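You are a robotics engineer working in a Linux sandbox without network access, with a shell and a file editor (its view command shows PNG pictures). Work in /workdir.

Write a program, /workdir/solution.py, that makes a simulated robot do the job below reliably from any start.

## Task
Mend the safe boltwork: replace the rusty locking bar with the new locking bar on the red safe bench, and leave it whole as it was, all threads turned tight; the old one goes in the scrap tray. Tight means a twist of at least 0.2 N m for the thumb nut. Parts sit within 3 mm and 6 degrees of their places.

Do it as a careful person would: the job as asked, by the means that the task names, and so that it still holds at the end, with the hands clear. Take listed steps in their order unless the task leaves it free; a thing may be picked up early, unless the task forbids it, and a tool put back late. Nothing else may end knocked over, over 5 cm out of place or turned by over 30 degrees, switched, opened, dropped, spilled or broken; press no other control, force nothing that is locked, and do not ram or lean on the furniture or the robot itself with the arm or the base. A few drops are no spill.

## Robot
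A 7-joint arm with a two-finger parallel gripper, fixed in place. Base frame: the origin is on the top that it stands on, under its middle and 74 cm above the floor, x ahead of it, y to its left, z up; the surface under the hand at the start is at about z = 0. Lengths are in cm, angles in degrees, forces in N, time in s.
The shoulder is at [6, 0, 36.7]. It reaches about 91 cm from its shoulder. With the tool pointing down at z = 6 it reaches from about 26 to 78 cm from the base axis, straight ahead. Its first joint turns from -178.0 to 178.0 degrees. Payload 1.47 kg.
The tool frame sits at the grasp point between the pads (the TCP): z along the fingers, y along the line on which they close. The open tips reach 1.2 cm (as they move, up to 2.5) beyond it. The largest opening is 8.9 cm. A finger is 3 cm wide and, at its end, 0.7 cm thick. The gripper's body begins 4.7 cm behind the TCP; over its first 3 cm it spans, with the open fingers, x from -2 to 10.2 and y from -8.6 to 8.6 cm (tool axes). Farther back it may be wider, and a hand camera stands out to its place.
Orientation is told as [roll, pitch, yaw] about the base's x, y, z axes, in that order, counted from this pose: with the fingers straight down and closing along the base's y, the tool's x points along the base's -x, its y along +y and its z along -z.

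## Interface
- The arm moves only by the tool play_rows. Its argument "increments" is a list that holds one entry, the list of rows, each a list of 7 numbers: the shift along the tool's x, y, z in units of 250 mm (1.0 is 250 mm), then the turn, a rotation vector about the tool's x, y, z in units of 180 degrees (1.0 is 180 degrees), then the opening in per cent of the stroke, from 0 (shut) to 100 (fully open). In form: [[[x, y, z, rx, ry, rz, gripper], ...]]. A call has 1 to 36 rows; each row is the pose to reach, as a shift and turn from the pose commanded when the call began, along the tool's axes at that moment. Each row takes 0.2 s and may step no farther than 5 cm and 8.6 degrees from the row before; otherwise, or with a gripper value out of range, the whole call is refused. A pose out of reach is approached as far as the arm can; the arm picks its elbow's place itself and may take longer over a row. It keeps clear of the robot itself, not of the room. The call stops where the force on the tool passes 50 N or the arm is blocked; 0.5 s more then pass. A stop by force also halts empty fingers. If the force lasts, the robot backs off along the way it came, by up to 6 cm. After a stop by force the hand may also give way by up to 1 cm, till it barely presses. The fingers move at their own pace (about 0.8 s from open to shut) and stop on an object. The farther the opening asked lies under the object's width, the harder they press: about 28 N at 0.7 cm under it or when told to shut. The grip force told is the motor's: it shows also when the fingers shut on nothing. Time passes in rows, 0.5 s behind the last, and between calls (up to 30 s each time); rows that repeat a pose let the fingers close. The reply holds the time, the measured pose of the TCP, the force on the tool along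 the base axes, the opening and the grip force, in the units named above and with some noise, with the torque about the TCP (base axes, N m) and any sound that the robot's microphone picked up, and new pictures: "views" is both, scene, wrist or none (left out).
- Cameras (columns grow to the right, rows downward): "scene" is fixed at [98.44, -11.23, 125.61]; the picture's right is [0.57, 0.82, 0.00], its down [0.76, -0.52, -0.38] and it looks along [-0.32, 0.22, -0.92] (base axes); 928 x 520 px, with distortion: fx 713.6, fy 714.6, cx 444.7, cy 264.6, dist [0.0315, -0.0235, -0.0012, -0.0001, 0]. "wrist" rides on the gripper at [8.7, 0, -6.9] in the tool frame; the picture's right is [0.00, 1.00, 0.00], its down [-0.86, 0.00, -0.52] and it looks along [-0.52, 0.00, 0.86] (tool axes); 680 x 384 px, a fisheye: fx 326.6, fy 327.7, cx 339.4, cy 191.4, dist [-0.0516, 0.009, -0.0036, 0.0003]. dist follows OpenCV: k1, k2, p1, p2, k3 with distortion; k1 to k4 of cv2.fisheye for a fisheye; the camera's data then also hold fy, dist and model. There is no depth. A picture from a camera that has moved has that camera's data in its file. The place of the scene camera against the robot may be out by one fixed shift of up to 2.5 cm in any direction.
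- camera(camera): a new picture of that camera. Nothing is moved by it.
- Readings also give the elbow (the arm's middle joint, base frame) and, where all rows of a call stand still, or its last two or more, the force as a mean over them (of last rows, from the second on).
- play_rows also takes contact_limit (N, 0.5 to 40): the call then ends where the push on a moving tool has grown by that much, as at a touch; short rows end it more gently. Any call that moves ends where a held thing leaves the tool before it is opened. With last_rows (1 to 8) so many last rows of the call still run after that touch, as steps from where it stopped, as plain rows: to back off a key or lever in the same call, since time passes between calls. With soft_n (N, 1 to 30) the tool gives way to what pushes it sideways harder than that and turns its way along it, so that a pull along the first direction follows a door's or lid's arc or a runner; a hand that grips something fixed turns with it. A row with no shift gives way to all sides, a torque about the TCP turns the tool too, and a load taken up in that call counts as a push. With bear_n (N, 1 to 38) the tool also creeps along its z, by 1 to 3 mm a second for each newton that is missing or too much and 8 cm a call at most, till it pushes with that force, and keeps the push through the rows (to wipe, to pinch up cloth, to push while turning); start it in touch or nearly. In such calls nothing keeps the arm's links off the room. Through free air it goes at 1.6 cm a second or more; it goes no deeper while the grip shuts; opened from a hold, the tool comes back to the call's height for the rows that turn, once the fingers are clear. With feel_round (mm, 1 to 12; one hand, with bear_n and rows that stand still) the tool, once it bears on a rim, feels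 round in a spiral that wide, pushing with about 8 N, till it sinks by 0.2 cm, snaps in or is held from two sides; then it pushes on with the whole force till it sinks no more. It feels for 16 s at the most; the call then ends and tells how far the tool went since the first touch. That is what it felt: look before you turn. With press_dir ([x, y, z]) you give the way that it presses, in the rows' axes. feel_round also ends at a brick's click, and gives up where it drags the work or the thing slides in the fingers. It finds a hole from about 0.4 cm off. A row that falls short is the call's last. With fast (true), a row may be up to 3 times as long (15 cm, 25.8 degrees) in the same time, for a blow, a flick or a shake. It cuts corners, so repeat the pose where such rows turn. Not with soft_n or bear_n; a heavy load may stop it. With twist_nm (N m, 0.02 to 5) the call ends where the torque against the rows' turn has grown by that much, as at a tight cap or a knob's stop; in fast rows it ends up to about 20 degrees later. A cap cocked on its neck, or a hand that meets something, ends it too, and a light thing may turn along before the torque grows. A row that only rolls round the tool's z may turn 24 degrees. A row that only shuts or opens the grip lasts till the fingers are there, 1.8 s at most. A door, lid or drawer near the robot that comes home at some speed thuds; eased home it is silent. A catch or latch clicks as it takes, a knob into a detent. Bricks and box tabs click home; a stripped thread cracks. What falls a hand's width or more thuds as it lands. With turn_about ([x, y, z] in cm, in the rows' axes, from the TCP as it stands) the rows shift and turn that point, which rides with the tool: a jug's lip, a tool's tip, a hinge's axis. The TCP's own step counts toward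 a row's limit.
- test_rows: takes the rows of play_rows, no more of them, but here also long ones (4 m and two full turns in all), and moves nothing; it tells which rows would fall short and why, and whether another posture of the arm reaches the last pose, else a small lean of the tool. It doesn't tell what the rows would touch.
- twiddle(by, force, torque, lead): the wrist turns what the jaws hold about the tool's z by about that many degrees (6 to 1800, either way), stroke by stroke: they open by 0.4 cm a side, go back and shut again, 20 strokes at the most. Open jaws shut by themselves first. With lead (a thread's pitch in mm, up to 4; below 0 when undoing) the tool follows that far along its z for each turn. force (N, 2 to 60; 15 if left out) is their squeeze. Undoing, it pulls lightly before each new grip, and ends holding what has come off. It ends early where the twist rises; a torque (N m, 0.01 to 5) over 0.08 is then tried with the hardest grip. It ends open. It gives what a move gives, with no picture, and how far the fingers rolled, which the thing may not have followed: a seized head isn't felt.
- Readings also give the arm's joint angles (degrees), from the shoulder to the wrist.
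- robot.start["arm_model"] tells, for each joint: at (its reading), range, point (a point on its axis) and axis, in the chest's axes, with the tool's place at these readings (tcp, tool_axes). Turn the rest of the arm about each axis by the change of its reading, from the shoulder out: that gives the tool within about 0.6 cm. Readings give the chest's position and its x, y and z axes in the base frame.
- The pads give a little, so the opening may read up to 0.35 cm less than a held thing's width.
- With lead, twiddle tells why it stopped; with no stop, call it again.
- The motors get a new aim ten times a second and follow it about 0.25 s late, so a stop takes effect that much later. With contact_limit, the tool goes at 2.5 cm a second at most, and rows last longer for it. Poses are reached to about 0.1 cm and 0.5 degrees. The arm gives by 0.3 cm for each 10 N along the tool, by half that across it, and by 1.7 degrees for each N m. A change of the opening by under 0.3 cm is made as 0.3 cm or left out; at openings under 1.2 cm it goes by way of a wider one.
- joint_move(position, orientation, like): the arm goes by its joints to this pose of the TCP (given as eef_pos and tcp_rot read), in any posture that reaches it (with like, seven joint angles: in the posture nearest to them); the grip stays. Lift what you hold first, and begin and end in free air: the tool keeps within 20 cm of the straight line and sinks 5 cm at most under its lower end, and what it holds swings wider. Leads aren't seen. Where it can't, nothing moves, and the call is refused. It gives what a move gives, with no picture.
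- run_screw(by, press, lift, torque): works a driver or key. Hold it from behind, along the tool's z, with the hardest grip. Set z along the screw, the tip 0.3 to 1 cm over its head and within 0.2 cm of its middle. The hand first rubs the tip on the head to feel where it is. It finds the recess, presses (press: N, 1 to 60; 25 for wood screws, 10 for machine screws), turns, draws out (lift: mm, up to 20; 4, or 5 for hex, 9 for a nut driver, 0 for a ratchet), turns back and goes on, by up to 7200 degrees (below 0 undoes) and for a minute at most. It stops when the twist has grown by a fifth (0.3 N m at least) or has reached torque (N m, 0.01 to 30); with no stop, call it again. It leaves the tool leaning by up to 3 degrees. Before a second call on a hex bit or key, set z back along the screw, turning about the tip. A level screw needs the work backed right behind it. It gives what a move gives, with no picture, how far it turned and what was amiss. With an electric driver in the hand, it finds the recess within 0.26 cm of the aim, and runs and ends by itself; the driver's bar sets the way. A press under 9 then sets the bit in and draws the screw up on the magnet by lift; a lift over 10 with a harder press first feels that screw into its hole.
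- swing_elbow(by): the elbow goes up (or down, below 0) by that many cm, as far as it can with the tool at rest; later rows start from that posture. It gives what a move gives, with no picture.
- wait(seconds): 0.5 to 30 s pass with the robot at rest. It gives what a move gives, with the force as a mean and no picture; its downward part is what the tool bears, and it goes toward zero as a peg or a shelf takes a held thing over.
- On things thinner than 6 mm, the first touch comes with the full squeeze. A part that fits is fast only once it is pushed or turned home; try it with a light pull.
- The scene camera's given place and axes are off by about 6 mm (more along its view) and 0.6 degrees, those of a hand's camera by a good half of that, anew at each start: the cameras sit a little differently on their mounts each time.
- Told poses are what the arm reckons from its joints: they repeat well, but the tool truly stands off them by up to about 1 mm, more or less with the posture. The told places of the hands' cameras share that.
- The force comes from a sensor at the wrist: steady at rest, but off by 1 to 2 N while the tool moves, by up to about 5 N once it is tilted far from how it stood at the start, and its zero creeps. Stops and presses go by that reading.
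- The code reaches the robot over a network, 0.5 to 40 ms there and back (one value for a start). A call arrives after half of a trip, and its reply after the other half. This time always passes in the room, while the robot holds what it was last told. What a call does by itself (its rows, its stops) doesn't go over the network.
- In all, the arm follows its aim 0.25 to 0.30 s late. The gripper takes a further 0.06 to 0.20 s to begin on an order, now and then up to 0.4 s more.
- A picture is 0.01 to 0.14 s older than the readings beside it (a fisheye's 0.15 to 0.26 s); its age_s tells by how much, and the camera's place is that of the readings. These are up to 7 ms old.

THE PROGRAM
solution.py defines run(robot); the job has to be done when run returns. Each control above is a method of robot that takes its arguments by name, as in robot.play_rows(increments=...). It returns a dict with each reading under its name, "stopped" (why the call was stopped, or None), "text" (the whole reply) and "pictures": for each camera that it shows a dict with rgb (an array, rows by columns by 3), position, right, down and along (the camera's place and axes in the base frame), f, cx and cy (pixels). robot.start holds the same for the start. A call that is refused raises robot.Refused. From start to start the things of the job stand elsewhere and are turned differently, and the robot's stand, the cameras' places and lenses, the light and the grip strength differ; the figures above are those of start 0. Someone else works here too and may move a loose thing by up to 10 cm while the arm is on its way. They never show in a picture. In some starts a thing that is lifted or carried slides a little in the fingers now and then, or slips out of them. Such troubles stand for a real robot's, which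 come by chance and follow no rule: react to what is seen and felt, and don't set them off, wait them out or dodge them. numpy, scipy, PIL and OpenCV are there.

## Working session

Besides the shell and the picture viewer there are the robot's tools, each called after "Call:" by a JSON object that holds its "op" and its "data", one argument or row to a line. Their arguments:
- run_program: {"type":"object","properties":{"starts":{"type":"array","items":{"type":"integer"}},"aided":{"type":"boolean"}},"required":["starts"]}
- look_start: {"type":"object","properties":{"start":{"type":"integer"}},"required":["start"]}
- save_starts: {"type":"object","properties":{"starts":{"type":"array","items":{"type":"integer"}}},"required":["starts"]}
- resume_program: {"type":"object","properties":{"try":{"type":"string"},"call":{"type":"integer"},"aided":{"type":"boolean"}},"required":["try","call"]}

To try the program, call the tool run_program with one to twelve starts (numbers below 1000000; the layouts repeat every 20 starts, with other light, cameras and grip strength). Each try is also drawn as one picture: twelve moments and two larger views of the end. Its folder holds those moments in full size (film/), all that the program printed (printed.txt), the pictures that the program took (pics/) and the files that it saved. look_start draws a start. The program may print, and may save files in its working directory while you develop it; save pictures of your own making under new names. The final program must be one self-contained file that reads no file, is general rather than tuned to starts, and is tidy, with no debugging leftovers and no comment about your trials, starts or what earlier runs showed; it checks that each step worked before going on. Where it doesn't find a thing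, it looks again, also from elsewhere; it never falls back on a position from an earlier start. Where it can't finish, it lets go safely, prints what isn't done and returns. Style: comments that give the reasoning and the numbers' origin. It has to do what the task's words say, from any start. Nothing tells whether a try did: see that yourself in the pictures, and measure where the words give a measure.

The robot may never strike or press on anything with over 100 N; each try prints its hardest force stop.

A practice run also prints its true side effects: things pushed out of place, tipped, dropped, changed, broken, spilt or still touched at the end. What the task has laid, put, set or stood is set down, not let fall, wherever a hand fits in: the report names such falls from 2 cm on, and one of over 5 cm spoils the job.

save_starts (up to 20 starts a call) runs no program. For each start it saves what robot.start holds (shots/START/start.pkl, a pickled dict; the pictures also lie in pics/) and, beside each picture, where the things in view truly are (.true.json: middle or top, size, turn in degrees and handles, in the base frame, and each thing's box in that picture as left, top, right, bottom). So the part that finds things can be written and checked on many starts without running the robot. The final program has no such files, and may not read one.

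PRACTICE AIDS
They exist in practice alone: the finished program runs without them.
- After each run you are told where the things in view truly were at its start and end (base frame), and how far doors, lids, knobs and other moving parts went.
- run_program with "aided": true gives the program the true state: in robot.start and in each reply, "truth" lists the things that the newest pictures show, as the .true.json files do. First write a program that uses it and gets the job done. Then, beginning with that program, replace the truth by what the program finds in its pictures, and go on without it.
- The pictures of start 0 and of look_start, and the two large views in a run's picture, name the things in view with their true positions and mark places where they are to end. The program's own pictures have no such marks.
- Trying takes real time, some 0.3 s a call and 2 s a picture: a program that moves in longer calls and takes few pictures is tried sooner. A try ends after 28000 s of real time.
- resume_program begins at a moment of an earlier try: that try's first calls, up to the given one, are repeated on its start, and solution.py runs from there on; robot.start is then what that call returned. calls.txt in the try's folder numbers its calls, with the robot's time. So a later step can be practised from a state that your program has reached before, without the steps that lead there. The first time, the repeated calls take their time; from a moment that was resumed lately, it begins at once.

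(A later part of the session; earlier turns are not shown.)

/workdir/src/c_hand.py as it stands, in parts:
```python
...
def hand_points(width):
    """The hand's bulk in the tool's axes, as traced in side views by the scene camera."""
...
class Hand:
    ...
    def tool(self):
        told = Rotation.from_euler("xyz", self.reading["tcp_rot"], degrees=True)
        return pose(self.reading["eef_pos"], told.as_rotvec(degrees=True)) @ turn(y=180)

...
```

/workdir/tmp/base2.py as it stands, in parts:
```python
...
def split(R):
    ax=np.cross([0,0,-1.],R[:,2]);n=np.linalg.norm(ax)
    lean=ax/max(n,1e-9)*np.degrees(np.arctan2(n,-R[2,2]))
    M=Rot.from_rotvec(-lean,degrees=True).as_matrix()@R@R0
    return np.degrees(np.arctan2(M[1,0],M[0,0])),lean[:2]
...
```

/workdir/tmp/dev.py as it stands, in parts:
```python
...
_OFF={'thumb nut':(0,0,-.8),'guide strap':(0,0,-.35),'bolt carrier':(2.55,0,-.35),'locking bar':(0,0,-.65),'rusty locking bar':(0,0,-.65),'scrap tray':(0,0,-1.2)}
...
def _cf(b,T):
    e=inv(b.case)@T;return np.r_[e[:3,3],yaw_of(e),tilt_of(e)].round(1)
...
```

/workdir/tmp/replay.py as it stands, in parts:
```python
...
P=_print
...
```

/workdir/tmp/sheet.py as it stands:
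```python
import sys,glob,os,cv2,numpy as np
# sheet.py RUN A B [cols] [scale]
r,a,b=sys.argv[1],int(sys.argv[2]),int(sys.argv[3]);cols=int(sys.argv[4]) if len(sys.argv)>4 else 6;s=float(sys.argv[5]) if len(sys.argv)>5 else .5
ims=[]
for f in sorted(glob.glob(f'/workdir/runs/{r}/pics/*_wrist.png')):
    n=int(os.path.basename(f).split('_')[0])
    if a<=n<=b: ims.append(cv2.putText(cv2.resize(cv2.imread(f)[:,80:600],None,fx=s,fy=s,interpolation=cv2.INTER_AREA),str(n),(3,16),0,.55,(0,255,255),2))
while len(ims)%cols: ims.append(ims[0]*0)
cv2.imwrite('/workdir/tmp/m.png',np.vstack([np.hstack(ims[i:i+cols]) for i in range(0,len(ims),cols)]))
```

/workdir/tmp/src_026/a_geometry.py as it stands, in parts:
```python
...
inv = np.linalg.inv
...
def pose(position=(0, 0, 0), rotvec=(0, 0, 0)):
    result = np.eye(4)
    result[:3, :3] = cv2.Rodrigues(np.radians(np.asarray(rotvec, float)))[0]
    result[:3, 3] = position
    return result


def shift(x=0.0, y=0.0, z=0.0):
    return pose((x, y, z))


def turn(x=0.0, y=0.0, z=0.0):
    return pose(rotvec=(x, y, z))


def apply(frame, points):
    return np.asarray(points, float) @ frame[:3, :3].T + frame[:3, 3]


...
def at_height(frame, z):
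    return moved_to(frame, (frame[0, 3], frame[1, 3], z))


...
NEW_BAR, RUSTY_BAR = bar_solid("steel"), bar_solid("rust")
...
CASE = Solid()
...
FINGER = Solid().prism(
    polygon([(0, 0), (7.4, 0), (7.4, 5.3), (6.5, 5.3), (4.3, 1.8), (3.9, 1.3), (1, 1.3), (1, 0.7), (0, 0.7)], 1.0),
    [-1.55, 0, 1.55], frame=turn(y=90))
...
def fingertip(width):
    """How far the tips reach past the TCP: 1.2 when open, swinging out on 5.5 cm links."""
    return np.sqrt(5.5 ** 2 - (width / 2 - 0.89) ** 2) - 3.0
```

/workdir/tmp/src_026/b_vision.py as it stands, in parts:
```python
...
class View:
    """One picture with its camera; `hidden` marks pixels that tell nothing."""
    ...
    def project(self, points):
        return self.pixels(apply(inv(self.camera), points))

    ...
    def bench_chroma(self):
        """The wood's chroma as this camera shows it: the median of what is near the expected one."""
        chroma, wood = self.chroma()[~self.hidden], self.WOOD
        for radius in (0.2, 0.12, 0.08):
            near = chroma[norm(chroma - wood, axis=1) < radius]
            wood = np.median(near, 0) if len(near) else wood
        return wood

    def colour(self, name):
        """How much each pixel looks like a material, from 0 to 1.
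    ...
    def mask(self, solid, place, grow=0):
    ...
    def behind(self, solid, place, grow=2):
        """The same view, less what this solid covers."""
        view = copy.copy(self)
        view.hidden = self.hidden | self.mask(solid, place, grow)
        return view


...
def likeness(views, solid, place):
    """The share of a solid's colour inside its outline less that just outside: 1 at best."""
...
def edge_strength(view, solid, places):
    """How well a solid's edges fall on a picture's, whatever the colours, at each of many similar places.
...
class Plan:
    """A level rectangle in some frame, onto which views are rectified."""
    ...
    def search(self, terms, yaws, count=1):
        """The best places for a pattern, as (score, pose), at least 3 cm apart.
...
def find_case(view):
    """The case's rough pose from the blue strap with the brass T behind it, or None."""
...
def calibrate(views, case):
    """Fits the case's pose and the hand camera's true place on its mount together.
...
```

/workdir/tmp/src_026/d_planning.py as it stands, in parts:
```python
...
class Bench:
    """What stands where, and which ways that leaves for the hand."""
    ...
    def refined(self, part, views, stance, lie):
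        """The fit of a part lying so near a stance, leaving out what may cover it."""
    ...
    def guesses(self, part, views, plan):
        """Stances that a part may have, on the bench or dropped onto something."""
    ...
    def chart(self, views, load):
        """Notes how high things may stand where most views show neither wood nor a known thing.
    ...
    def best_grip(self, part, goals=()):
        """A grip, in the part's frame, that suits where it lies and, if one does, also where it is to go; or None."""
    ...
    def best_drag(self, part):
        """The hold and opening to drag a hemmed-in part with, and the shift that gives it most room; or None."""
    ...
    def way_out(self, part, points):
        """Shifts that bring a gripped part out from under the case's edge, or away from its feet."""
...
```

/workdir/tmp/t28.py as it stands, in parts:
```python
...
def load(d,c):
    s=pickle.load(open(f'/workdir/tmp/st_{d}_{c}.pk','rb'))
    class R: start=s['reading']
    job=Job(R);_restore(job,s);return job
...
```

View /workdir/tmp/m1.png

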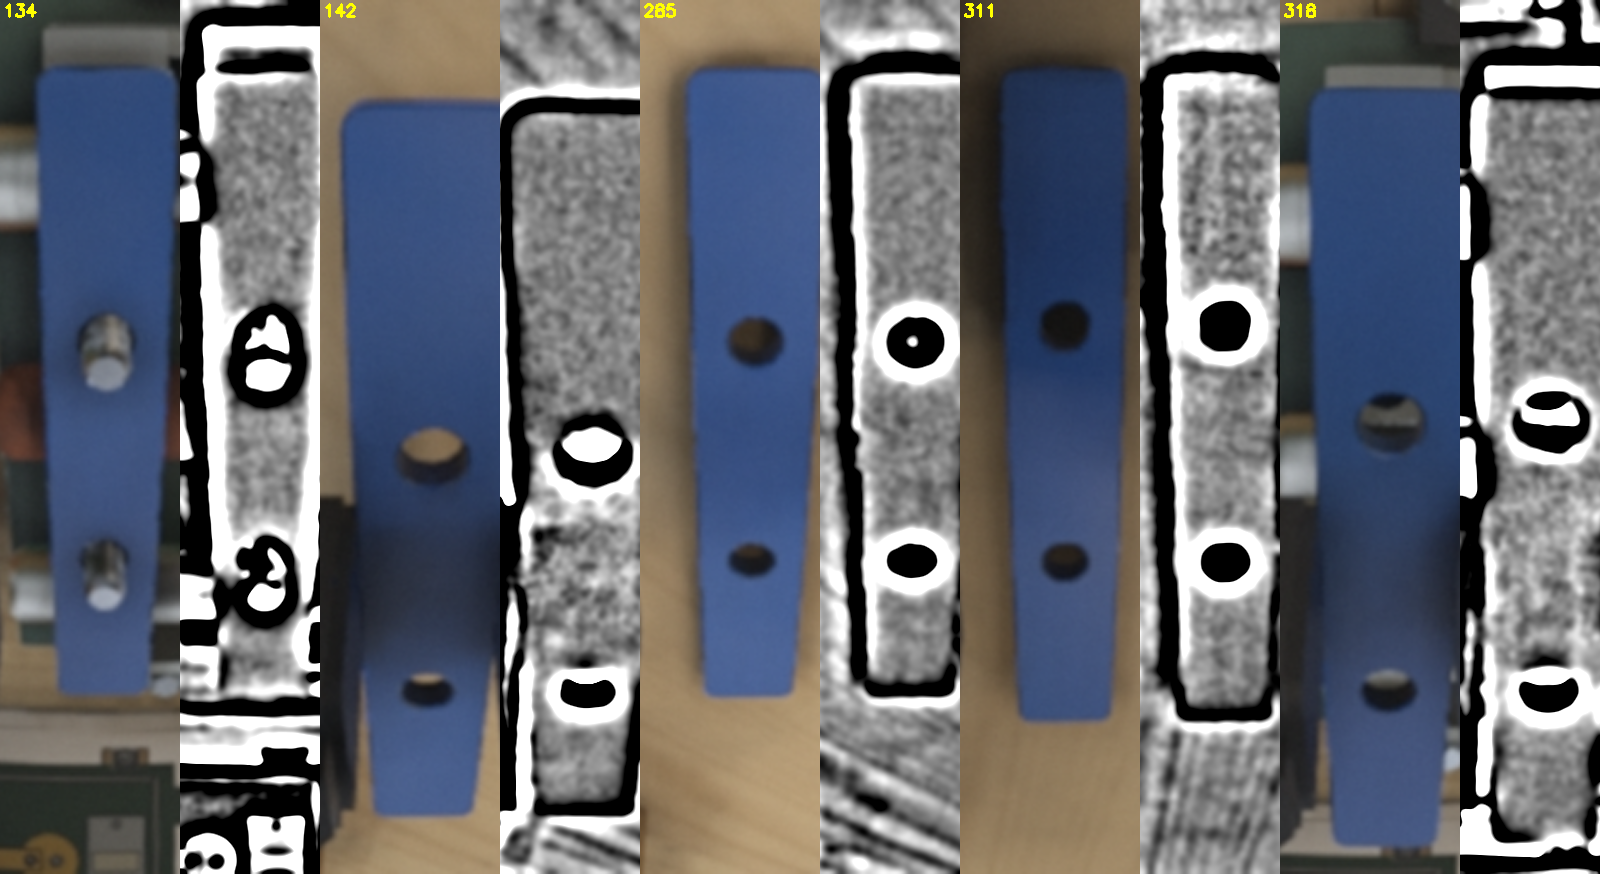

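View /workdir/tmp/m2.png

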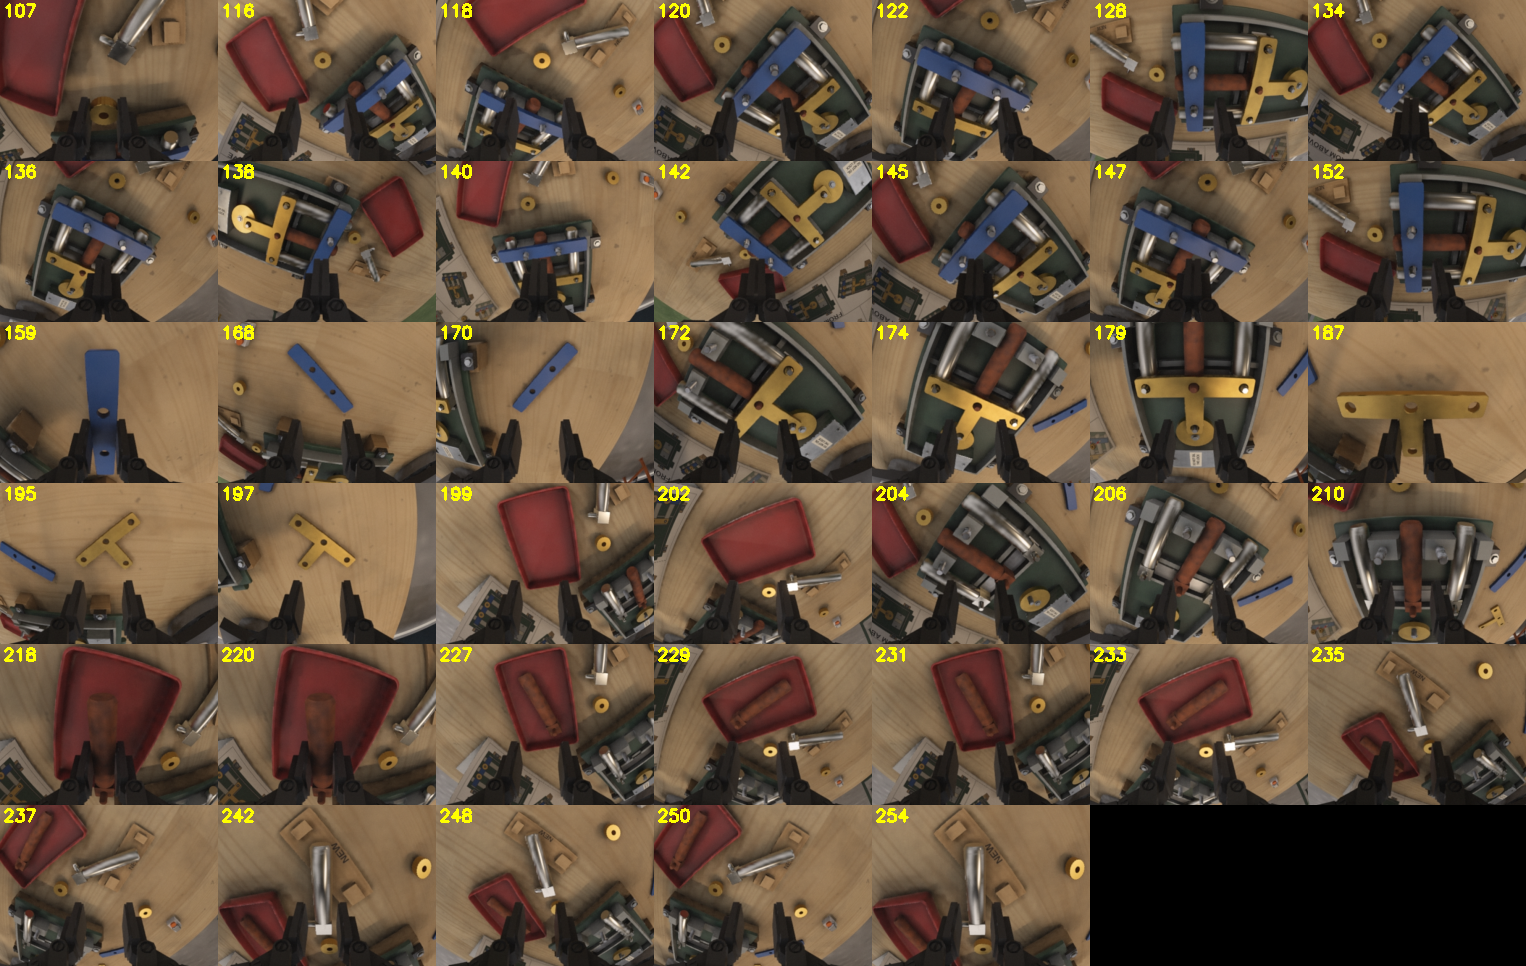

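Call:
{"op": "run_program", "data": {
  "starts": [118,119,120,121,122,123,124,125,126,127]
}}

```text
start 118: the program ran to its end; ended at 2663 s after 955 calls; force stops 0; side effects: none; picture: runs/034_start118/film.png
truly, at the start (base frame, cm): locking bar middle [12.9, -62.4, 6.9], turned -45.0 degrees; locking bar middle [5.0, -67.2, 1.7], turned 59.0 degrees; locking bar middle [20.0, -55.3, 6.9], turned -45.0 degrees; bolt carrier middle [11.5, -53.9, 7.6], turned -45.0 degrees; guide strap middle [18.7, -61.1, 7.6], turned -45.0 degrees; thumb nut middle [16.9, -62.9, 8.8], turned -45.0 degrees; thumb nut middle [20.4, -59.3, 8.8], turned -45.0 degrees; rusty locking bar middle [16.4, -58.8, 6.9], turned -45.0 degrees; scrap tray top [16.7, -78.8, 0.4], turned 141.0 degrees; leaflet middle [42.3, -41.8, 13.3], turned -58.0 degrees
truly, at the end (base frame, cm): locking bar middle [12.9, -62.4, 6.9], turned -45.0 degrees; locking bar middle [8.9, -60.1, 1.7], turned 58.0 degrees; locking bar middle [20.0, -55.3, 6.9], turned -45.0 degrees; bolt carrier middle [-11.1, -36.7, 0.4], turned -115.0 degrees; guide strap middle [-13.2, -59.1, 0.4], turned -18.0 degrees; thumb nut middle [28.2, -64.2, 0.8], turned -2.0 degrees; thumb nut middle [-3.6, -62.3, 0.8], turned -76.0 degrees; rusty locking bar middle [16.8, -78.9, 2.1], turned -54.0 degrees; scrap tray top [16.7, -78.8, 0.4], turned 141.0 degrees; motor block middle [7.1, -84.9, 1.1], turned -59.0 degrees; scrap tray middle [16.7, -78.8, 1.2], turned 141.0 degrees
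Trying again: the new locking bar is no longer where it was.
Trying again: the new locking bar is nowhere to be seen.
Trying again: the new locking bar is nowhere to be seen.
Trying again: the new locking bar is nowhere to be seen.
Trying again: the new locking bar is nowhere to be seen.
Trying again: the new locking bar is nowhere to be seen.
Trying again: the new locking bar is nowhere to be seen.
Stopped because the new locking bar is nowhere to be seen. Not done: fitting the new bar; refitting the bolt carrier; refitting the guide strap; tightening thumb nut 1; tightening thumb nut 2; checking that the rusty bar is still in the tray.

start 119: the program ran to its end; ended at 1451 s after 426 calls; force stops 0; side effects: none; picture: runs/034_start119/film.png
truly, at the start (base frame, cm): locking bar middle [53.2, -40.0, 6.9], turned 0.0 degrees; locking bar middle [59.0, -50.8, 1.7], turned -134.0 degrees; locking bar middle [53.2, -30.0, 6.9], turned 0.0 degrees; bolt carrier middle [46.2, -35.0, 7.6], turned 0.0 degrees; guide strap middle [56.4, -35.0, 7.6], turned 0.0 degrees; thumb nut middle [56.4, -37.5, 8.8], turned 0.0 degrees; thumb nut middle [56.4, -32.5, 8.8], turned 0.0 degrees; rusty locking bar middle [53.2, -35.0, 6.9], turned 0.0 degrees; scrap tray top [71.7, -30.7, 0.4], turned 157.0 degrees; leaflet middle [62.8, -9.7, 13.3], turned -2.0 degrees; scrap tray middle [71.7, -30.7, 1.2], turned 157.0 degrees
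truly, at the end (base frame, cm): locking bar middle [53.2, -40.0, 6.9], turned 0.0 degrees; locking bar middle [53.2, -35.0, 6.9], turned 0.0 degrees; locking bar middle [53.2, -30.0, 6.9], turned 0.0 degrees; bolt carrier middle [46.3, -35.1, 7.6], turned 0.0 degrees; guide strap middle [56.4, -35.1, 7.6], turned 0.0 degrees; thumb nut middle [56.4, -37.5, 8.8], turned -13.0 degrees; thumb nut middle [56.4, -32.5, 8.8], turned -21.0 degrees; rusty locking bar middle [71.8, -30.7, 2.1], turned -23.0 degrees; scrap tray top [71.7, -30.7, 0.4], turned 157.0 degrees; scrap tray middle [71.7, -30.7, 1.2], turned 157.0 degrees; leaflet middle [62.8, -9.7, 13.3], turned -2.0 degrees; motor block middle [65.0, -60.0, 1.1], turned -14.0 degrees
Trying again: the bolt carrier has left the fingers.
Trying again: the thumb nut has left the fingers.
A thumb nut is tight with 0.39 N m.
A thumb nut is tight with 0.39 N m.
The boltwork is mended.

start 120: the program ran to its end; ended at 1409 s after 412 calls; force stops 0; side effects: none; picture: runs/034_start120/film.png
truly, at the start (base frame, cm): locking bar middle [62.4, 12.9, 6.9], turned 45.0 degrees; locking bar middle [65.5, 4.4, 1.7], turned 65.0 degrees; locking bar middle [55.3, 20.0, 6.9], turned 45.0 degrees; bolt carrier middle [53.9, 11.5, 7.6], turned 45.0 degrees; guide strap middle [61.1, 18.7, 7.6], turned 45.0 degrees; thumb nut middle [62.9, 16.9, 8.8], turned 45.0 degrees; thumb nut middle [59.3, 20.5, 8.8], turned 45.0 degrees; rusty locking bar middle [58.8, 16.4, 6.9], turned 45.0 degrees; scrap tray top [65.9, 28.6, 0.4], turned -106.0 degrees
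truly, at the end (base frame, cm): locking bar middle [62.4, 12.9, 6.9], turned 45.0 degrees; locking bar middle [58.9, 16.5, 6.9], turned 45.0 degrees; locking bar middle [55.3, 20.0, 6.9], turned 45.0 degrees; bolt carrier middle [53.9, 11.6, 7.6], turned 45.0 degrees; guide strap middle [61.2, 18.7, 7.6], turned 45.0 degrees; thumb nut middle [62.9, 16.9, 8.8], turned 28.0 degrees; thumb nut middle [59.3, 20.5, 8.8], turned -114.0 degrees; rusty locking bar middle [66.0, 28.6, 2.1], turned 58.0 degrees; scrap tray top [65.9, 28.6, 0.4], turned -106.0 degrees; scrap tray middle [65.9, 28.6, 1.2], turned -106.0 degrees; leaflet middle [32.9, 32.2, 13.3], turned 38.0 degrees; motor block middle [84.8, 7.1, 1.1], turned 31.0 degrees
A thumb nut is tight with 0.43 N m.
Trying again: the thumb nut is no longer where it was.
A thumb nut is tight with 0.37 N m.
The boltwork is mended.

start 121: the program ran to its end; ended at 1462 s after 439 calls; force stops 0; side effects: none; picture: runs/034_start121/film.png
truly, at the start (base frame, cm): locking bar middle [35.0, 53.2, 6.9], turned 90.0 degrees; locking bar middle [41.3, 67.4, 1.7], turned 48.0 degrees; locking bar middle [25.0, 53.2, 6.9], turned 90.0 degrees; bolt carrier middle [30.0, 46.3, 7.6], turned 90.0 degrees; guide strap middle [30.0, 56.4, 7.6], turned 90.0 degrees; thumb nut middle [32.5, 56.4, 8.8], turned 90.0 degrees; thumb nut middle [27.5, 56.4, 8.8], turned 90.0 degrees; rusty locking bar middle [30.0, 53.2, 6.9], turned 90.0 degrees; scrap tray top [22.6, 67.1, 0.4], turned 38.0 degrees; leaflet middle [-0.1, 45.8, 13.3], turned 93.0 degrees
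truly, at the end (base frame, cm): locking bar middle [35.0, 53.2, 6.9], turned 90.0 degrees; locking bar middle [30.1, 53.2, 6.9], turned 90.0 degrees; locking bar middle [25.0, 53.2, 6.9], turned 90.0 degrees; bolt carrier middle [30.1, 46.3, 7.6], turned 90.0 degrees; guide strap middle [30.1, 56.4, 7.6], turned 90.0 degrees; thumb nut middle [32.5, 56.4, 8.8], turned 99.0 degrees; thumb nut middle [27.5, 56.4, 8.8], turned 65.0 degrees; rusty locking bar middle [22.8, 67.1, 2.1], turned 52.0 degrees; scrap tray top [22.6, 67.1, 0.4], turned 38.0 degrees; scrap tray middle [22.6, 67.1, 1.2], turned 38.0 degrees; leaflet middle [-0.1, 45.8, 13.3], turned 93.0 degrees; motor block middle [55.0, 65.0, 1.1], turned 76.0 degrees
Trying again: the bolt carrier is no longer where it was.
A thumb nut is tight with 0.39 N m.
A thumb nut is tight with 0.42 N m.
The boltwork is mended.

start 122: the program ran to its end; ended at 1385 s after 395 calls; force stops 0; side effects: none; picture: runs/034_start122/film.png
truly, at the start (base frame, cm): locking bar middle [53.2, -35.0, 6.9], turned 0.0 degrees; locking bar middle [52.4, -44.9, 1.7], turned 168.0 degrees; locking bar middle [53.2, -25.0, 6.9], turned 0.0 degrees; bolt carrier middle [46.2, -30.0, 7.6], turned 0.0 degrees; guide strap middle [56.4, -30.0, 7.6], turned 0.0 degrees; thumb nut middle [56.4, -32.5, 8.8], turned 0.0 degrees; thumb nut middle [56.4, -27.5, 8.8], turned 0.0 degrees; rusty locking bar middle [53.2, -30.0, 6.9], turned 0.0 degrees; scrap tray top [67.8, -21.7, 0.4], turned 122.0 degrees
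truly, at the end (base frame, cm): locking bar middle [53.2, -35.0, 6.9], turned 0.0 degrees; locking bar middle [53.2, -30.0, 6.9], turned 0.0 degrees; locking bar middle [53.2, -25.0, 6.9], turned 0.0 degrees; bolt carrier middle [46.3, -30.0, 7.6], turned 0.0 degrees; guide strap middle [56.4, -30.0, 7.6], turned 0.0 degrees; thumb nut middle [56.4, -32.5, 8.8], turned 1.0 degrees; thumb nut middle [56.4, -27.5, 8.8], turned -46.0 degrees; rusty locking bar middle [67.8, -21.7, 2.1], turned -43.0 degrees; scrap tray top [67.8, -21.7, 0.4], turned 122.0 degrees; scrap tray middle [67.8, -21.7, 1.2], turned 122.0 degrees; leaflet middle [64.9, 2.5, 13.3], turned 8.0 degrees; motor block middle [65.0, -55.0, 1.1], turned -14.0 degrees
A thumb nut is tight with 0.41 N m.
A thumb nut is tight with 0.36 N m.
The boltwork is mended.

start 123: the program ran to its end; ended at 1470 s after 415 calls; force stops 0; side effects: none; picture: runs/034_start123/film.png
truly, at the start (base frame, cm): locking bar middle [30.0, 48.2, 6.9], turned 90.0 degrees; locking bar middle [40.5, 55.3, 1.7], turned 31.0 degrees; locking bar middle [20.0, 48.2, 6.9], turned 90.0 degrees; bolt carrier middle [25.0, 41.3, 7.6], turned 90.0 degrees; guide strap middle [25.0, 51.4, 7.6], turned 90.0 degrees; thumb nut middle [27.5, 51.4, 8.8], turned 90.0 degrees; thumb nut middle [22.5, 51.4, 8.8], turned 90.0 degrees; rusty locking bar middle [25.0, 48.2, 6.9], turned 90.0 degrees; scrap tray top [16.3, 60.7, 0.4], turned -91.0 degrees; leaflet middle [-7.3, 53.7, 13.3], turned 87.0 degrees; scrap tray middle [16.3, 60.7, 1.2], turned -91.0 degrees
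truly, at the end (base frame, cm): locking bar middle [30.0, 48.2, 6.9], turned 90.0 degrees; locking bar middle [25.0, 48.2, 6.9], turned 90.0 degrees; locking bar middle [20.0, 48.2, 6.9], turned 90.0 degrees; bolt carrier middle [25.0, 41.3, 7.6], turned 90.0 degrees; guide strap middle [25.1, 51.4, 7.6], turned 90.0 degrees; thumb nut middle [27.5, 51.4, 8.8], turned 76.0 degrees; thumb nut middle [22.5, 51.4, 8.8], turned -131.0 degrees; rusty locking bar middle [16.3, 60.7, 2.1], turned 73.0 degrees; scrap tray top [16.3, 60.7, 0.4], turned -91.0 degrees; scrap tray middle [16.3, 60.7, 1.2], turned -91.0 degrees; leaflet middle [-7.3, 53.7, 13.3], turned 87.0 degrees; motor block middle [50.0, 60.0, 1.1], turned 76.0 degrees
A thumb nut is tight with 0.41 N m.
A thumb nut is tight with 0.35 N m.
The boltwork is mended.

start 124: the program ran to its end; ended at 1399 s after 403 calls; force stops 0; side effects: none; picture: runs/034_start124/film.png
truly, at the start (base frame, cm): locking bar middle [55.3, 20.0, 6.9], turned 45.0 degrees; locking bar middle [71.2, 22.1, 1.7], turned 100.0 degrees; locking bar middle [48.2, 27.0, 6.9], turned 45.0 degrees; bolt carrier middle [46.8, 18.6, 7.6], turned 45.0 degrees; guide strap middle [54.0, 25.8, 7.6], turned 45.0 degrees; thumb nut middle [55.8, 24.0, 8.8], turned 45.0 degrees; thumb nut middle [52.2, 27.5, 8.8], turned 45.0 degrees; rusty locking bar middle [51.8, 23.5, 6.9], turned 45.0 degrees; scrap tray top [54.6, 37.8, 0.4], turned -121.0 degrees
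truly, at the end (base frame, cm): locking bar middle [55.3, 20.0, 6.9], turned 45.0 degrees; locking bar middle [51.7, 23.5, 6.9], turned 45.0 degrees; locking bar middle [48.2, 27.0, 6.9], turned 45.0 degrees; bolt carrier middle [46.8, 18.5, 7.6], turned 45.0 degrees; guide strap middle [54.0, 25.8, 7.6], turned 45.0 degrees; thumb nut middle [55.8, 24.0, 8.8], turned 28.0 degrees; thumb nut middle [52.2, 27.5, 8.8], turned 49.0 degrees; rusty locking bar middle [54.6, 37.7, 2.1], turned 44.0 degrees; scrap tray top [54.6, 37.8, 0.4], turned -121.0 degrees; scrap tray middle [54.6, 37.8, 1.2], turned -121.0 degrees; leaflet middle [24.5, 47.8, 13.3], turned 42.0 degrees; motor block middle [77.8, 14.2, 1.1], turned 31.0 degrees
Trying again: the bolt carrier is no longer where it was.
A thumb nut is tight with 0.44 N m.
A thumb nut is tight with 0.40 N m.
The boltwork is mended.

start 125: the program ran to its end; ended at 1458 s after 404 calls; force stops 0; side effects: none; picture: runs/034_start125/film.png
truly, at the start (base frame, cm): locking bar middle [48.2, -19.9, 6.9], turned -45.0 degrees; locking bar middle [53.2, -35.8, 2.0], turned 51.0 degrees; locking bar middle [55.3, -12.9, 6.9], turned -45.0 degrees; bolt carrier middle [46.8, -11.5, 7.6], turned -45.0 degrees; guide strap middle [54.0, -18.7, 7.6], turned -45.0 degrees; thumb nut middle [52.3, -20.4, 8.8], turned -45.0 degrees; thumb nut middle [55.8, -16.9, 8.8], turned -45.0 degrees; rusty locking bar middle [51.8, -16.4, 6.9], turned -45.0 degrees; scrap tray top [68.3, -19.2, 0.4], turned -151.0 degrees
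truly, at the end (base frame, cm): locking bar middle [48.2, -19.9, 6.9], turned -45.0 degrees; locking bar middle [51.7, -16.4, 6.9], turned -45.0 degrees; locking bar middle [55.3, -12.9, 6.9], turned -45.0 degrees; bolt carrier middle [46.8, -11.5, 7.6], turned -45.0 degrees; guide strap middle [54.1, -18.7, 7.6], turned -45.0 degrees; thumb nut middle [52.3, -20.4, 8.8], turned -23.0 degrees; thumb nut middle [55.8, -16.9, 8.8], turned -24.0 degrees; rusty locking bar middle [68.2, -19.3, 2.1], turned 14.0 degrees; scrap tray top [68.3, -19.2, 0.4], turned -151.0 degrees; scrap tray middle [68.3, -19.2, 1.2], turned -151.0 degrees; leaflet middle [79.2, 8.5, 13.3], turned -48.0 degrees; motor block middle [42.4, -42.4, 1.1], turned -59.0 degrees
A thumb nut is tight with 0.35 N m.
A thumb nut is tight with 0.34 N m.
The boltwork is mended.

start 126: the program ran to its end; ended at 1456 s after 435 calls; force stops 0; side effects: none; picture: runs/034_start126/film.png
truly, at the start (base frame, cm): locking bar middle [30.0, 48.2, 6.9], turned 90.0 degrees; locking bar middle [36.3, 41.1, 1.7], turned -80.0 degrees; locking bar middle [20.0, 48.2, 6.9], turned 90.0 degrees; bolt carrier middle [25.0, 41.3, 7.6], turned 90.0 degrees; guide strap middle [25.0, 51.4, 7.6], turned 90.0 degrees; thumb nut middle [27.5, 51.4, 8.8], turned 90.0 degrees; thumb nut middle [22.5, 51.4, 8.8], turned 90.0 degrees; rusty locking bar middle [25.0, 48.2, 6.9], turned 90.0 degrees; scrap tray top [18.2, 66.4, 0.4], turned 156.0 degrees
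truly, at the end (base frame, cm): locking bar middle [30.0, 48.2, 6.9], turned 90.0 degrees; locking bar middle [25.0, 48.2, 6.9], turned 90.0 degrees; locking bar middle [20.0, 48.2, 6.9], turned 90.0 degrees; bolt carrier middle [25.0, 41.3, 7.6], turned 90.0 degrees; guide strap middle [25.0, 51.5, 7.6], turned 90.0 degrees; thumb nut middle [27.5, 51.4, 8.8], turned -109.0 degrees; thumb nut middle [22.5, 51.4, 8.8], turned -117.0 degrees; rusty locking bar middle [18.3, 66.5, 2.1], turned 141.0 degrees; scrap tray top [18.2, 66.4, 0.4], turned 156.0 degrees; scrap tray middle [18.2, 66.4, 1.2], turned 156.0 degrees; leaflet middle [-8.1, 50.8, 13.3], turned 91.0 degrees; motor block middle [50.0, 60.0, 1.1], turned 76.0 degrees
Trying again: the new locking bar can't be put in its place from this grip.
A thumb nut is tight with 0.43 N m.
A thumb nut is tight with 0.38 N m.
The boltwork is mended.

start 127: the program ran to its end; ended at 1360 s after 393 calls; force stops 0; side effects: none; picture: runs/034_start127/film.png
truly, at the start (base frame, cm): locking bar middle [48.2, -30.0, 6.9], turned 0.0 degrees; locking bar middle [71.5, -35.5, 1.7], turned -13.0 degrees; locking bar middle [48.2, -20.0, 6.9], turned 0.0 degrees; bolt carrier middle [41.2, -25.0, 7.6], turned 0.0 degrees; guide strap middle [51.4, -25.0, 7.6], turned 0.0 degrees; thumb nut middle [51.4, -27.5, 8.8], turned 0.0 degrees; thumb nut middle [51.4, -22.5, 8.8], turned 0.0 degrees; rusty locking bar middle [48.2, -25.0, 6.9], turned 0.0 degrees; scrap tray top [64.9, -19.4, 0.4], turned 20.0 degrees
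truly, at the end (base frame, cm): locking bar middle [48.2, -30.0, 6.9], turned 0.0 degrees; locking bar middle [48.2, -25.0, 6.9], turned 0.0 degrees; locking bar middle [48.2, -20.0, 6.9], turned 0.0 degrees; bolt carrier middle [41.3, -24.9, 7.6], turned 0.0 degrees; guide strap middle [51.5, -25.1, 7.6], turned 0.0 degrees; thumb nut middle [51.4, -27.5, 8.8], turned 164.0 degrees; thumb nut middle [51.4, -22.5, 8.8], turned -28.0 degrees; rusty locking bar middle [65.0, -19.4, 2.1], turned 5.0 degrees; scrap tray top [64.9, -19.4, 0.4], turned 20.0 degrees; leaflet middle [60.5, 0.6, 13.3], turned -1.0 degrees; scrap tray middle [64.9, -19.4, 1.2], turned 20.0 degrees; motor block middle [60.0, -50.0, 1.1], turned -14.0 degrees
A thumb nut is tight with 0.41 N m.
A thumb nut is tight with 0.39 N m.
The boltwork is mended.
```

```bash
cd /workdir; python tmp/sheet.py 034_start118 195 275 6 .5; cat tmp/replay.py; cat tmp/mkstate.py
```

```text
import glob,sys
exec(''.join(open(f).read() for f in sorted(glob.glob('/workdir/src/[a-z]_*.py')))+open('/workdir/tmp/dev.py').read())
_src=open('/workdir/tmp/lib.py').read();exec(_src[_src.index('from data'):])
class End(BaseException): pass
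def rundir(d): return glob.glob(f'/workdir/runs/{d}')[0]
@functools.lru_cache(maxsize=2)
def record(d): return pickle.loads(b''.join(open(f,'rb').read() for f in sorted(glob.glob(rundir(d)+'/rec.*'))))
def withpics(d,i,o):
    o=dict(o);o['pictures']={c:dict(p,rgb=cv2.imdecode(p['rgb'],1)) for c,p in o['pictures'].items()};return o
class Fake:
    class Refused(Exception): pass
    def __init__(s,d,stop): s.d=d;s.start,s.rec=record(d);s.i=0;s.stop=stop
    def __getattr__(s,n):
        def f(**k):
            if s.i>=min(s.stop,len(s.rec)): raise End
            m,_,o=s.rec[s.i];s.i+=1
            if m!=n: _print('DIVERGED at',s.i,m,n);raise End
            if isinstance(o,str): raise s.Refused(o)
            return withpics(s.d,s.i,o)
        return f
def replay(d,stop=1e9,echo=False):
    _S['echo']=echo;_REC.clear();job=Job(_Robot(Fake(d,stop)))
    try:
        for n,s in job.steps(): job.insist(s)
    except (End,Trouble): pass
    _S['echo']=True
    return job
def viewat(d,i,job):
    "view of call i (1-based) with the hand put at the reading before it"
    rec=record(d)[1];h=job.hand
    h.reading=[o for n,k,o in rec[:i] if 'eef_pos' in o][-1]
    class R:
        def camera(s,**k): return withpics(d,i,rec[i-1][2])
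    r=h.robot;h.robot=R();v=h.look();h.robot=r;return v
P=_print
__all__=[k for k in globals() if not k.startswith('__')]
# mkstate.py RUN CALL : the job's state at that call, by replaying the run's own program
import sys,glob,pickle,types
d,c=sys.argv[1],int(sys.argv[2])
import replay as R
G={};exec(open(f'/workdir/runs/{d}/solution.py').read(),G)
job=G['Job'](G['_Robot'](R.Fake(d,c)));k=0
try:
    for k,(n,s) in enumerate(job.steps()): job.insist(s)
except R.End: pass
s=G['_state'](job);s['step']=k;s['reading']={a:b for a,b in job.hand.reading.items() if a!='pictures'}
L=job.hand.load;s['load']=L and (job.bench.parts.index(L),L.held,L.width)
pickle.dump(s,open(f'/workdir/tmp/st_{d}_{c}.pk','wb'));print(d,c,'step',k,len(G['_REC']))
```

View /workdir/tmp/m.png

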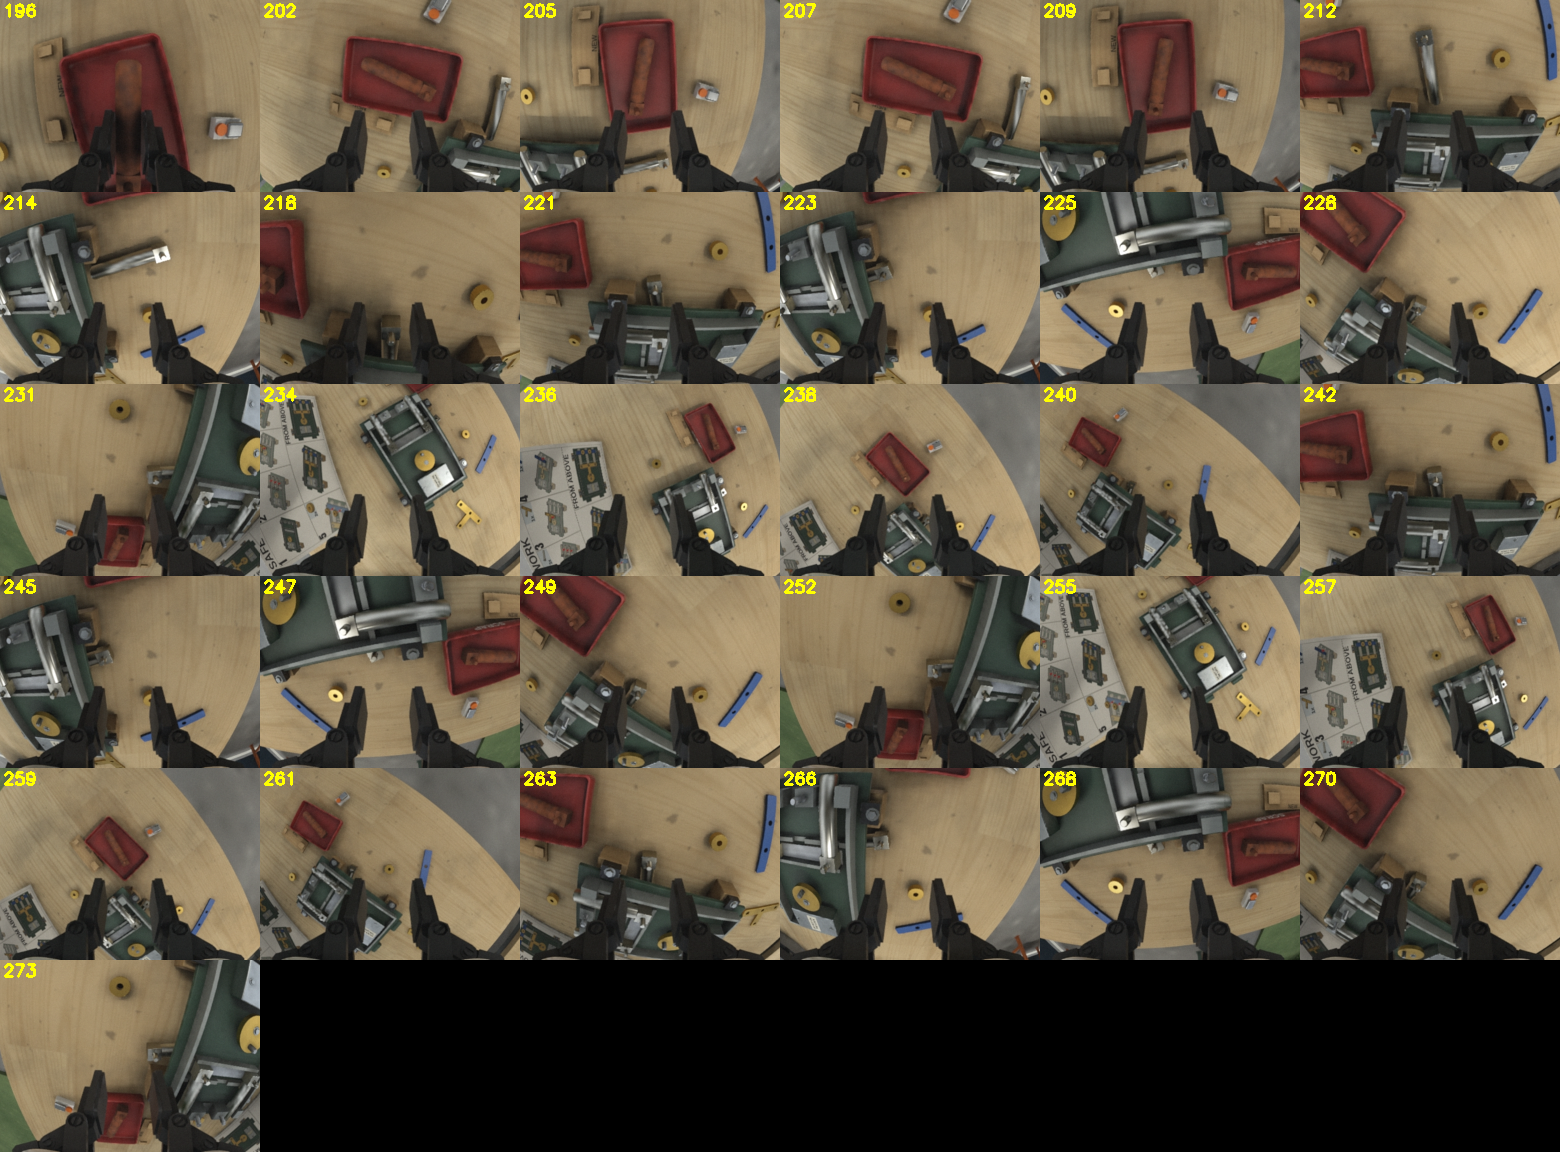

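```bash
cd /workdir/tmp && cat lib.py | tail -n +2 | head -40; cat > frompics.py <<'E'
# rebuilds views and the job's state from an unaided run's pictures
from replay import *
import json,os
def picnums(run): return [int(os.path.basename(f).split('_')[0]) for f in sorted(glob.glob(f'/workdir/runs/{run}/pics/*_wrist.png'),key=lambda f:int(os.path.basename(f).split('_')[0]))]
CAM=np.eye(4);CAM[:3]=np.array([[0,1,0],[-0.857,0,-0.515],[-0.515,0,0.857],[8.7,0,-6.9]]).T
def pview(run,n,wood=View.WOOD,corr=np.eye(4),width=3.4):
    p=json.load(open(f'/workdir/runs/{run}/pics/{n:03d}_wrist.json'));p['rgb']=cv2.imread(f'/workdir/runs/{run}/pics/{n:03d}_wrist.png')[...,::-1]
    v=View(p,wood,corr);tool=v.told@inv(CAM);v.tool=tool
    for side in (0,180): v=v.behind(FINGER,tool@turn(z=side)@shift(0,width/2,fingertip(width)))
    return v
def bearings(run):
    N=picnums(run)[1:]
    v=pview(run,N[0],width=8.88);wood=v.wood=v.bench_chroma();case=find_case(v)
    case,corr=calibrate([pview(run,n,wood,width=8.88) for n in N[1:7]],case)
    b=Bench(case);vs=[pview(run,n,wood,corr,8.88) for n in N[7:11]]
    for p in (b.new_bar,b.tray): b.search(p,vs,b.plan)
    b.chart(vs,None)
    return b,wood,corr
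E
cat > t30.py <<'E'
from frompics import *
_S['echo']=True
run='034_start118';b,wood,corr=bearings(run)
vs=[pview(run,n,wood,corr) for n in (234,236,238,240)]
for p in [*b.nuts,b.strap,b.carrier,b.rusty_bar]: p.place=at_height(p.place,-50)
def put(p,c,yaw): p.place=pose(c,(0,0,yaw))@shift(*_OFF[p.name.replace('new ','')])
put(b.carrier,(-11.1,-36.7,.35),-115);put(b.strap,(-13.2,-59.1,.35),-18);put(b.nuts[0],(28.2,-64.2,.8),0);put(b.nuts[1],(-3.6,-62.3,.8),0);put(b.rusty_bar,(16.8,-78.9,2.05),-54)
pickle.dump((dict(case=b.case,corr=corr,wood=wood,clutter=b.clutter.astype('f2'),seen=b.seen,places=[(p.place,0) for p in b.parts])),open('s118.pk','wb'))
bar=b.new_bar;old=bar.place;put(bar,(8.9,-60.1,1.65),58);T=bar.place;P(_cf(b,T))
ims=[]
for n in (218,221,223,225,228,231):
    v=pview(run,n,wood,corr).behind(CASE,b.case)
    P(n,likeness([v],NEW_BAR,T),edge_strength(v,NEW_BAR,T[None]))
    c=v.project(apply(T,(-3,0,0))).astype(int);sl=np.s_[max(0,c[1]-60):c[1]+60,c[0]-60:c[0]+60]
    m=v.mask(NEW_BAR,T);o=np.dstack([v.colour('steel')*255,m*120,v.hidden*120])
    ims.append(np.vstack([cv2.resize(np.uint8(x[sl]),(260,260),interpolation=cv2.INTER_CUBIC) for x in (v.rgb,o)]))
cv2.imwrite('m.png',np.hstack(ims)[...,::-1])
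vs=[pview(run,n,wood,corr) for n in (221,223,225,228,231)]
f=b.refined(bar,vs,T,bar.lies[0]);P(f.score,_cf(b,f.place))
P([_cf(b,g) for g in b.guesses(bar,vs,Plan(shift(*old[:2,3]),(-20,20),(-20,20),.25))])
g=b.best_grip(bar,[(0,bar.seat@shift(x=.3))])
if g: P(b.way_out(bar,np.vstack([apply(T@g.pose,hand_points(2.0)),apply(T,bar.points)])))
else: b.best_drag(bar)
E
python t30.py
```

```text
exec(''.join(open(f).read() for f in sorted(glob.glob('/workdir/src/[a-z]_*.py'))))
from data import *
np.set_printoptions(precision=2,suppress=True,linewidth=200)
def overlay(v,items,crop=None,sc=3):
    im=cv2.resize(v.rgb.astype(np.uint8),None,fx=sc,fy=sc,interpolation=cv2.INTER_CUBIC)
    h=cv2.resize(v.hidden.astype(np.uint8),None,fx=sc,fy=sc,interpolation=cv2.INTER_NEAREST)
    cv2.drawContours(im,cv2.findContours(h,cv2.RETR_LIST,cv2.CHAIN_APPROX_NONE)[0],-1,(255,0,255),1)
    for solid,place in items:
        sh=v.faces(solid,place);E=solid.edges
        for e,c in ((E[sh[E[:,2]]&sh[E[:,3]]&(np.sum(solid.normals[E[:,2]]*solid.normals[E[:,3]],1)<.5)],(0,255,255)),(E[sh[E[:,2]]&~sh[E[:,3]]],(0,255,0))):
            for q in (v.project(apply(place,solid.points[e[:,:2]].mean(1)))+.5)*sc-.5: cv2.circle(im,tuple(int(round(t)) for t in q),1 if sc>2 else 0,c,-1)
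    if crop is not None:
        if len(crop)==2:
            c=v.project(items[0][1][:3,3]).astype(int);x=int(np.clip(c[0]-crop[0]//2,0,v.rgb.shape[1]-crop[0]));y=int(np.clip(c[1]-crop[1]//2,0,v.rgb.shape[0]-crop[1]));crop=(x,y,x+crop[0],y+crop[1])
        im=im[int(crop[1]*sc):int(crop[3]*sc),int(crop[0]*sc):int(crop[2]*sc)]
    return im
def truecase(i):
    t=truth(i)['strap'];return pose((*t['centre'][:2],0),(0,0,t['yaw']))
CAL=pickle.load(open('/workdir/tmp/cal.pk','rb'))
def mk(p,i,wood=View.WOOD):
    v=View(p,wood,CAL[i][1]);l=p['last'];w=l['width']
    T=np.eye(4);T[:3,:3]=Rotation.from_euler('xyz',l['tcp_rot'],degrees=True).as_matrix()@np.diag([-1,1,-1]);T[:3,3]=l['eef_pos'];v.tool=T
    for a in (0,180): v=v.behind(FINGER,T@turn(z=a)@shift(0,w/2,fingertip(w)))
    return v
def woodof(i):
    v=mk(load(i,'*_over')[1],i);c=v.chroma()[~v.hidden];w=View.WOOD
    for r in (.15,.08): w=np.median(c[norm(c-w,axis=1)<r],0)
    return w
def truebar(i):
    t=truth(i)['bar'];c=np.array(t['centre'],float)
    if t['tilt']<45: c[2]-=.65
    return pose(c,(0,0,t['yaw']))
def wire(v,frame,boxes,sc=3,crop=None,im=None):
    if im is None: im=cv2.resize(np.clip(v.rgb*1.4,0,255).astype(np.uint8),None,fx=sc,fy=sc,interpolation=cv2.INTER_CUBIC)
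    for b in boxes:
        C=np.array(list(itertools.product(b[:2],b[2:4],b[4:])),float)
        for i,j in itertools.combinations(range(8),2):
            if (C[i]!=C[j]).sum()==1:
                q=(v.project(apply(frame,np.linspace(C[i],C[j],12)))+.5)*sc-.5
                cv2.polylines(im,[np.round(q).astype(np.int32)],False,(0,255,0),1)Traceback (most recent call last):
  File "/workdir/tmp/t30.py", line 2, in <module>
    _S['echo']=True
    ^^
NameError: name '_S' is not defined
```

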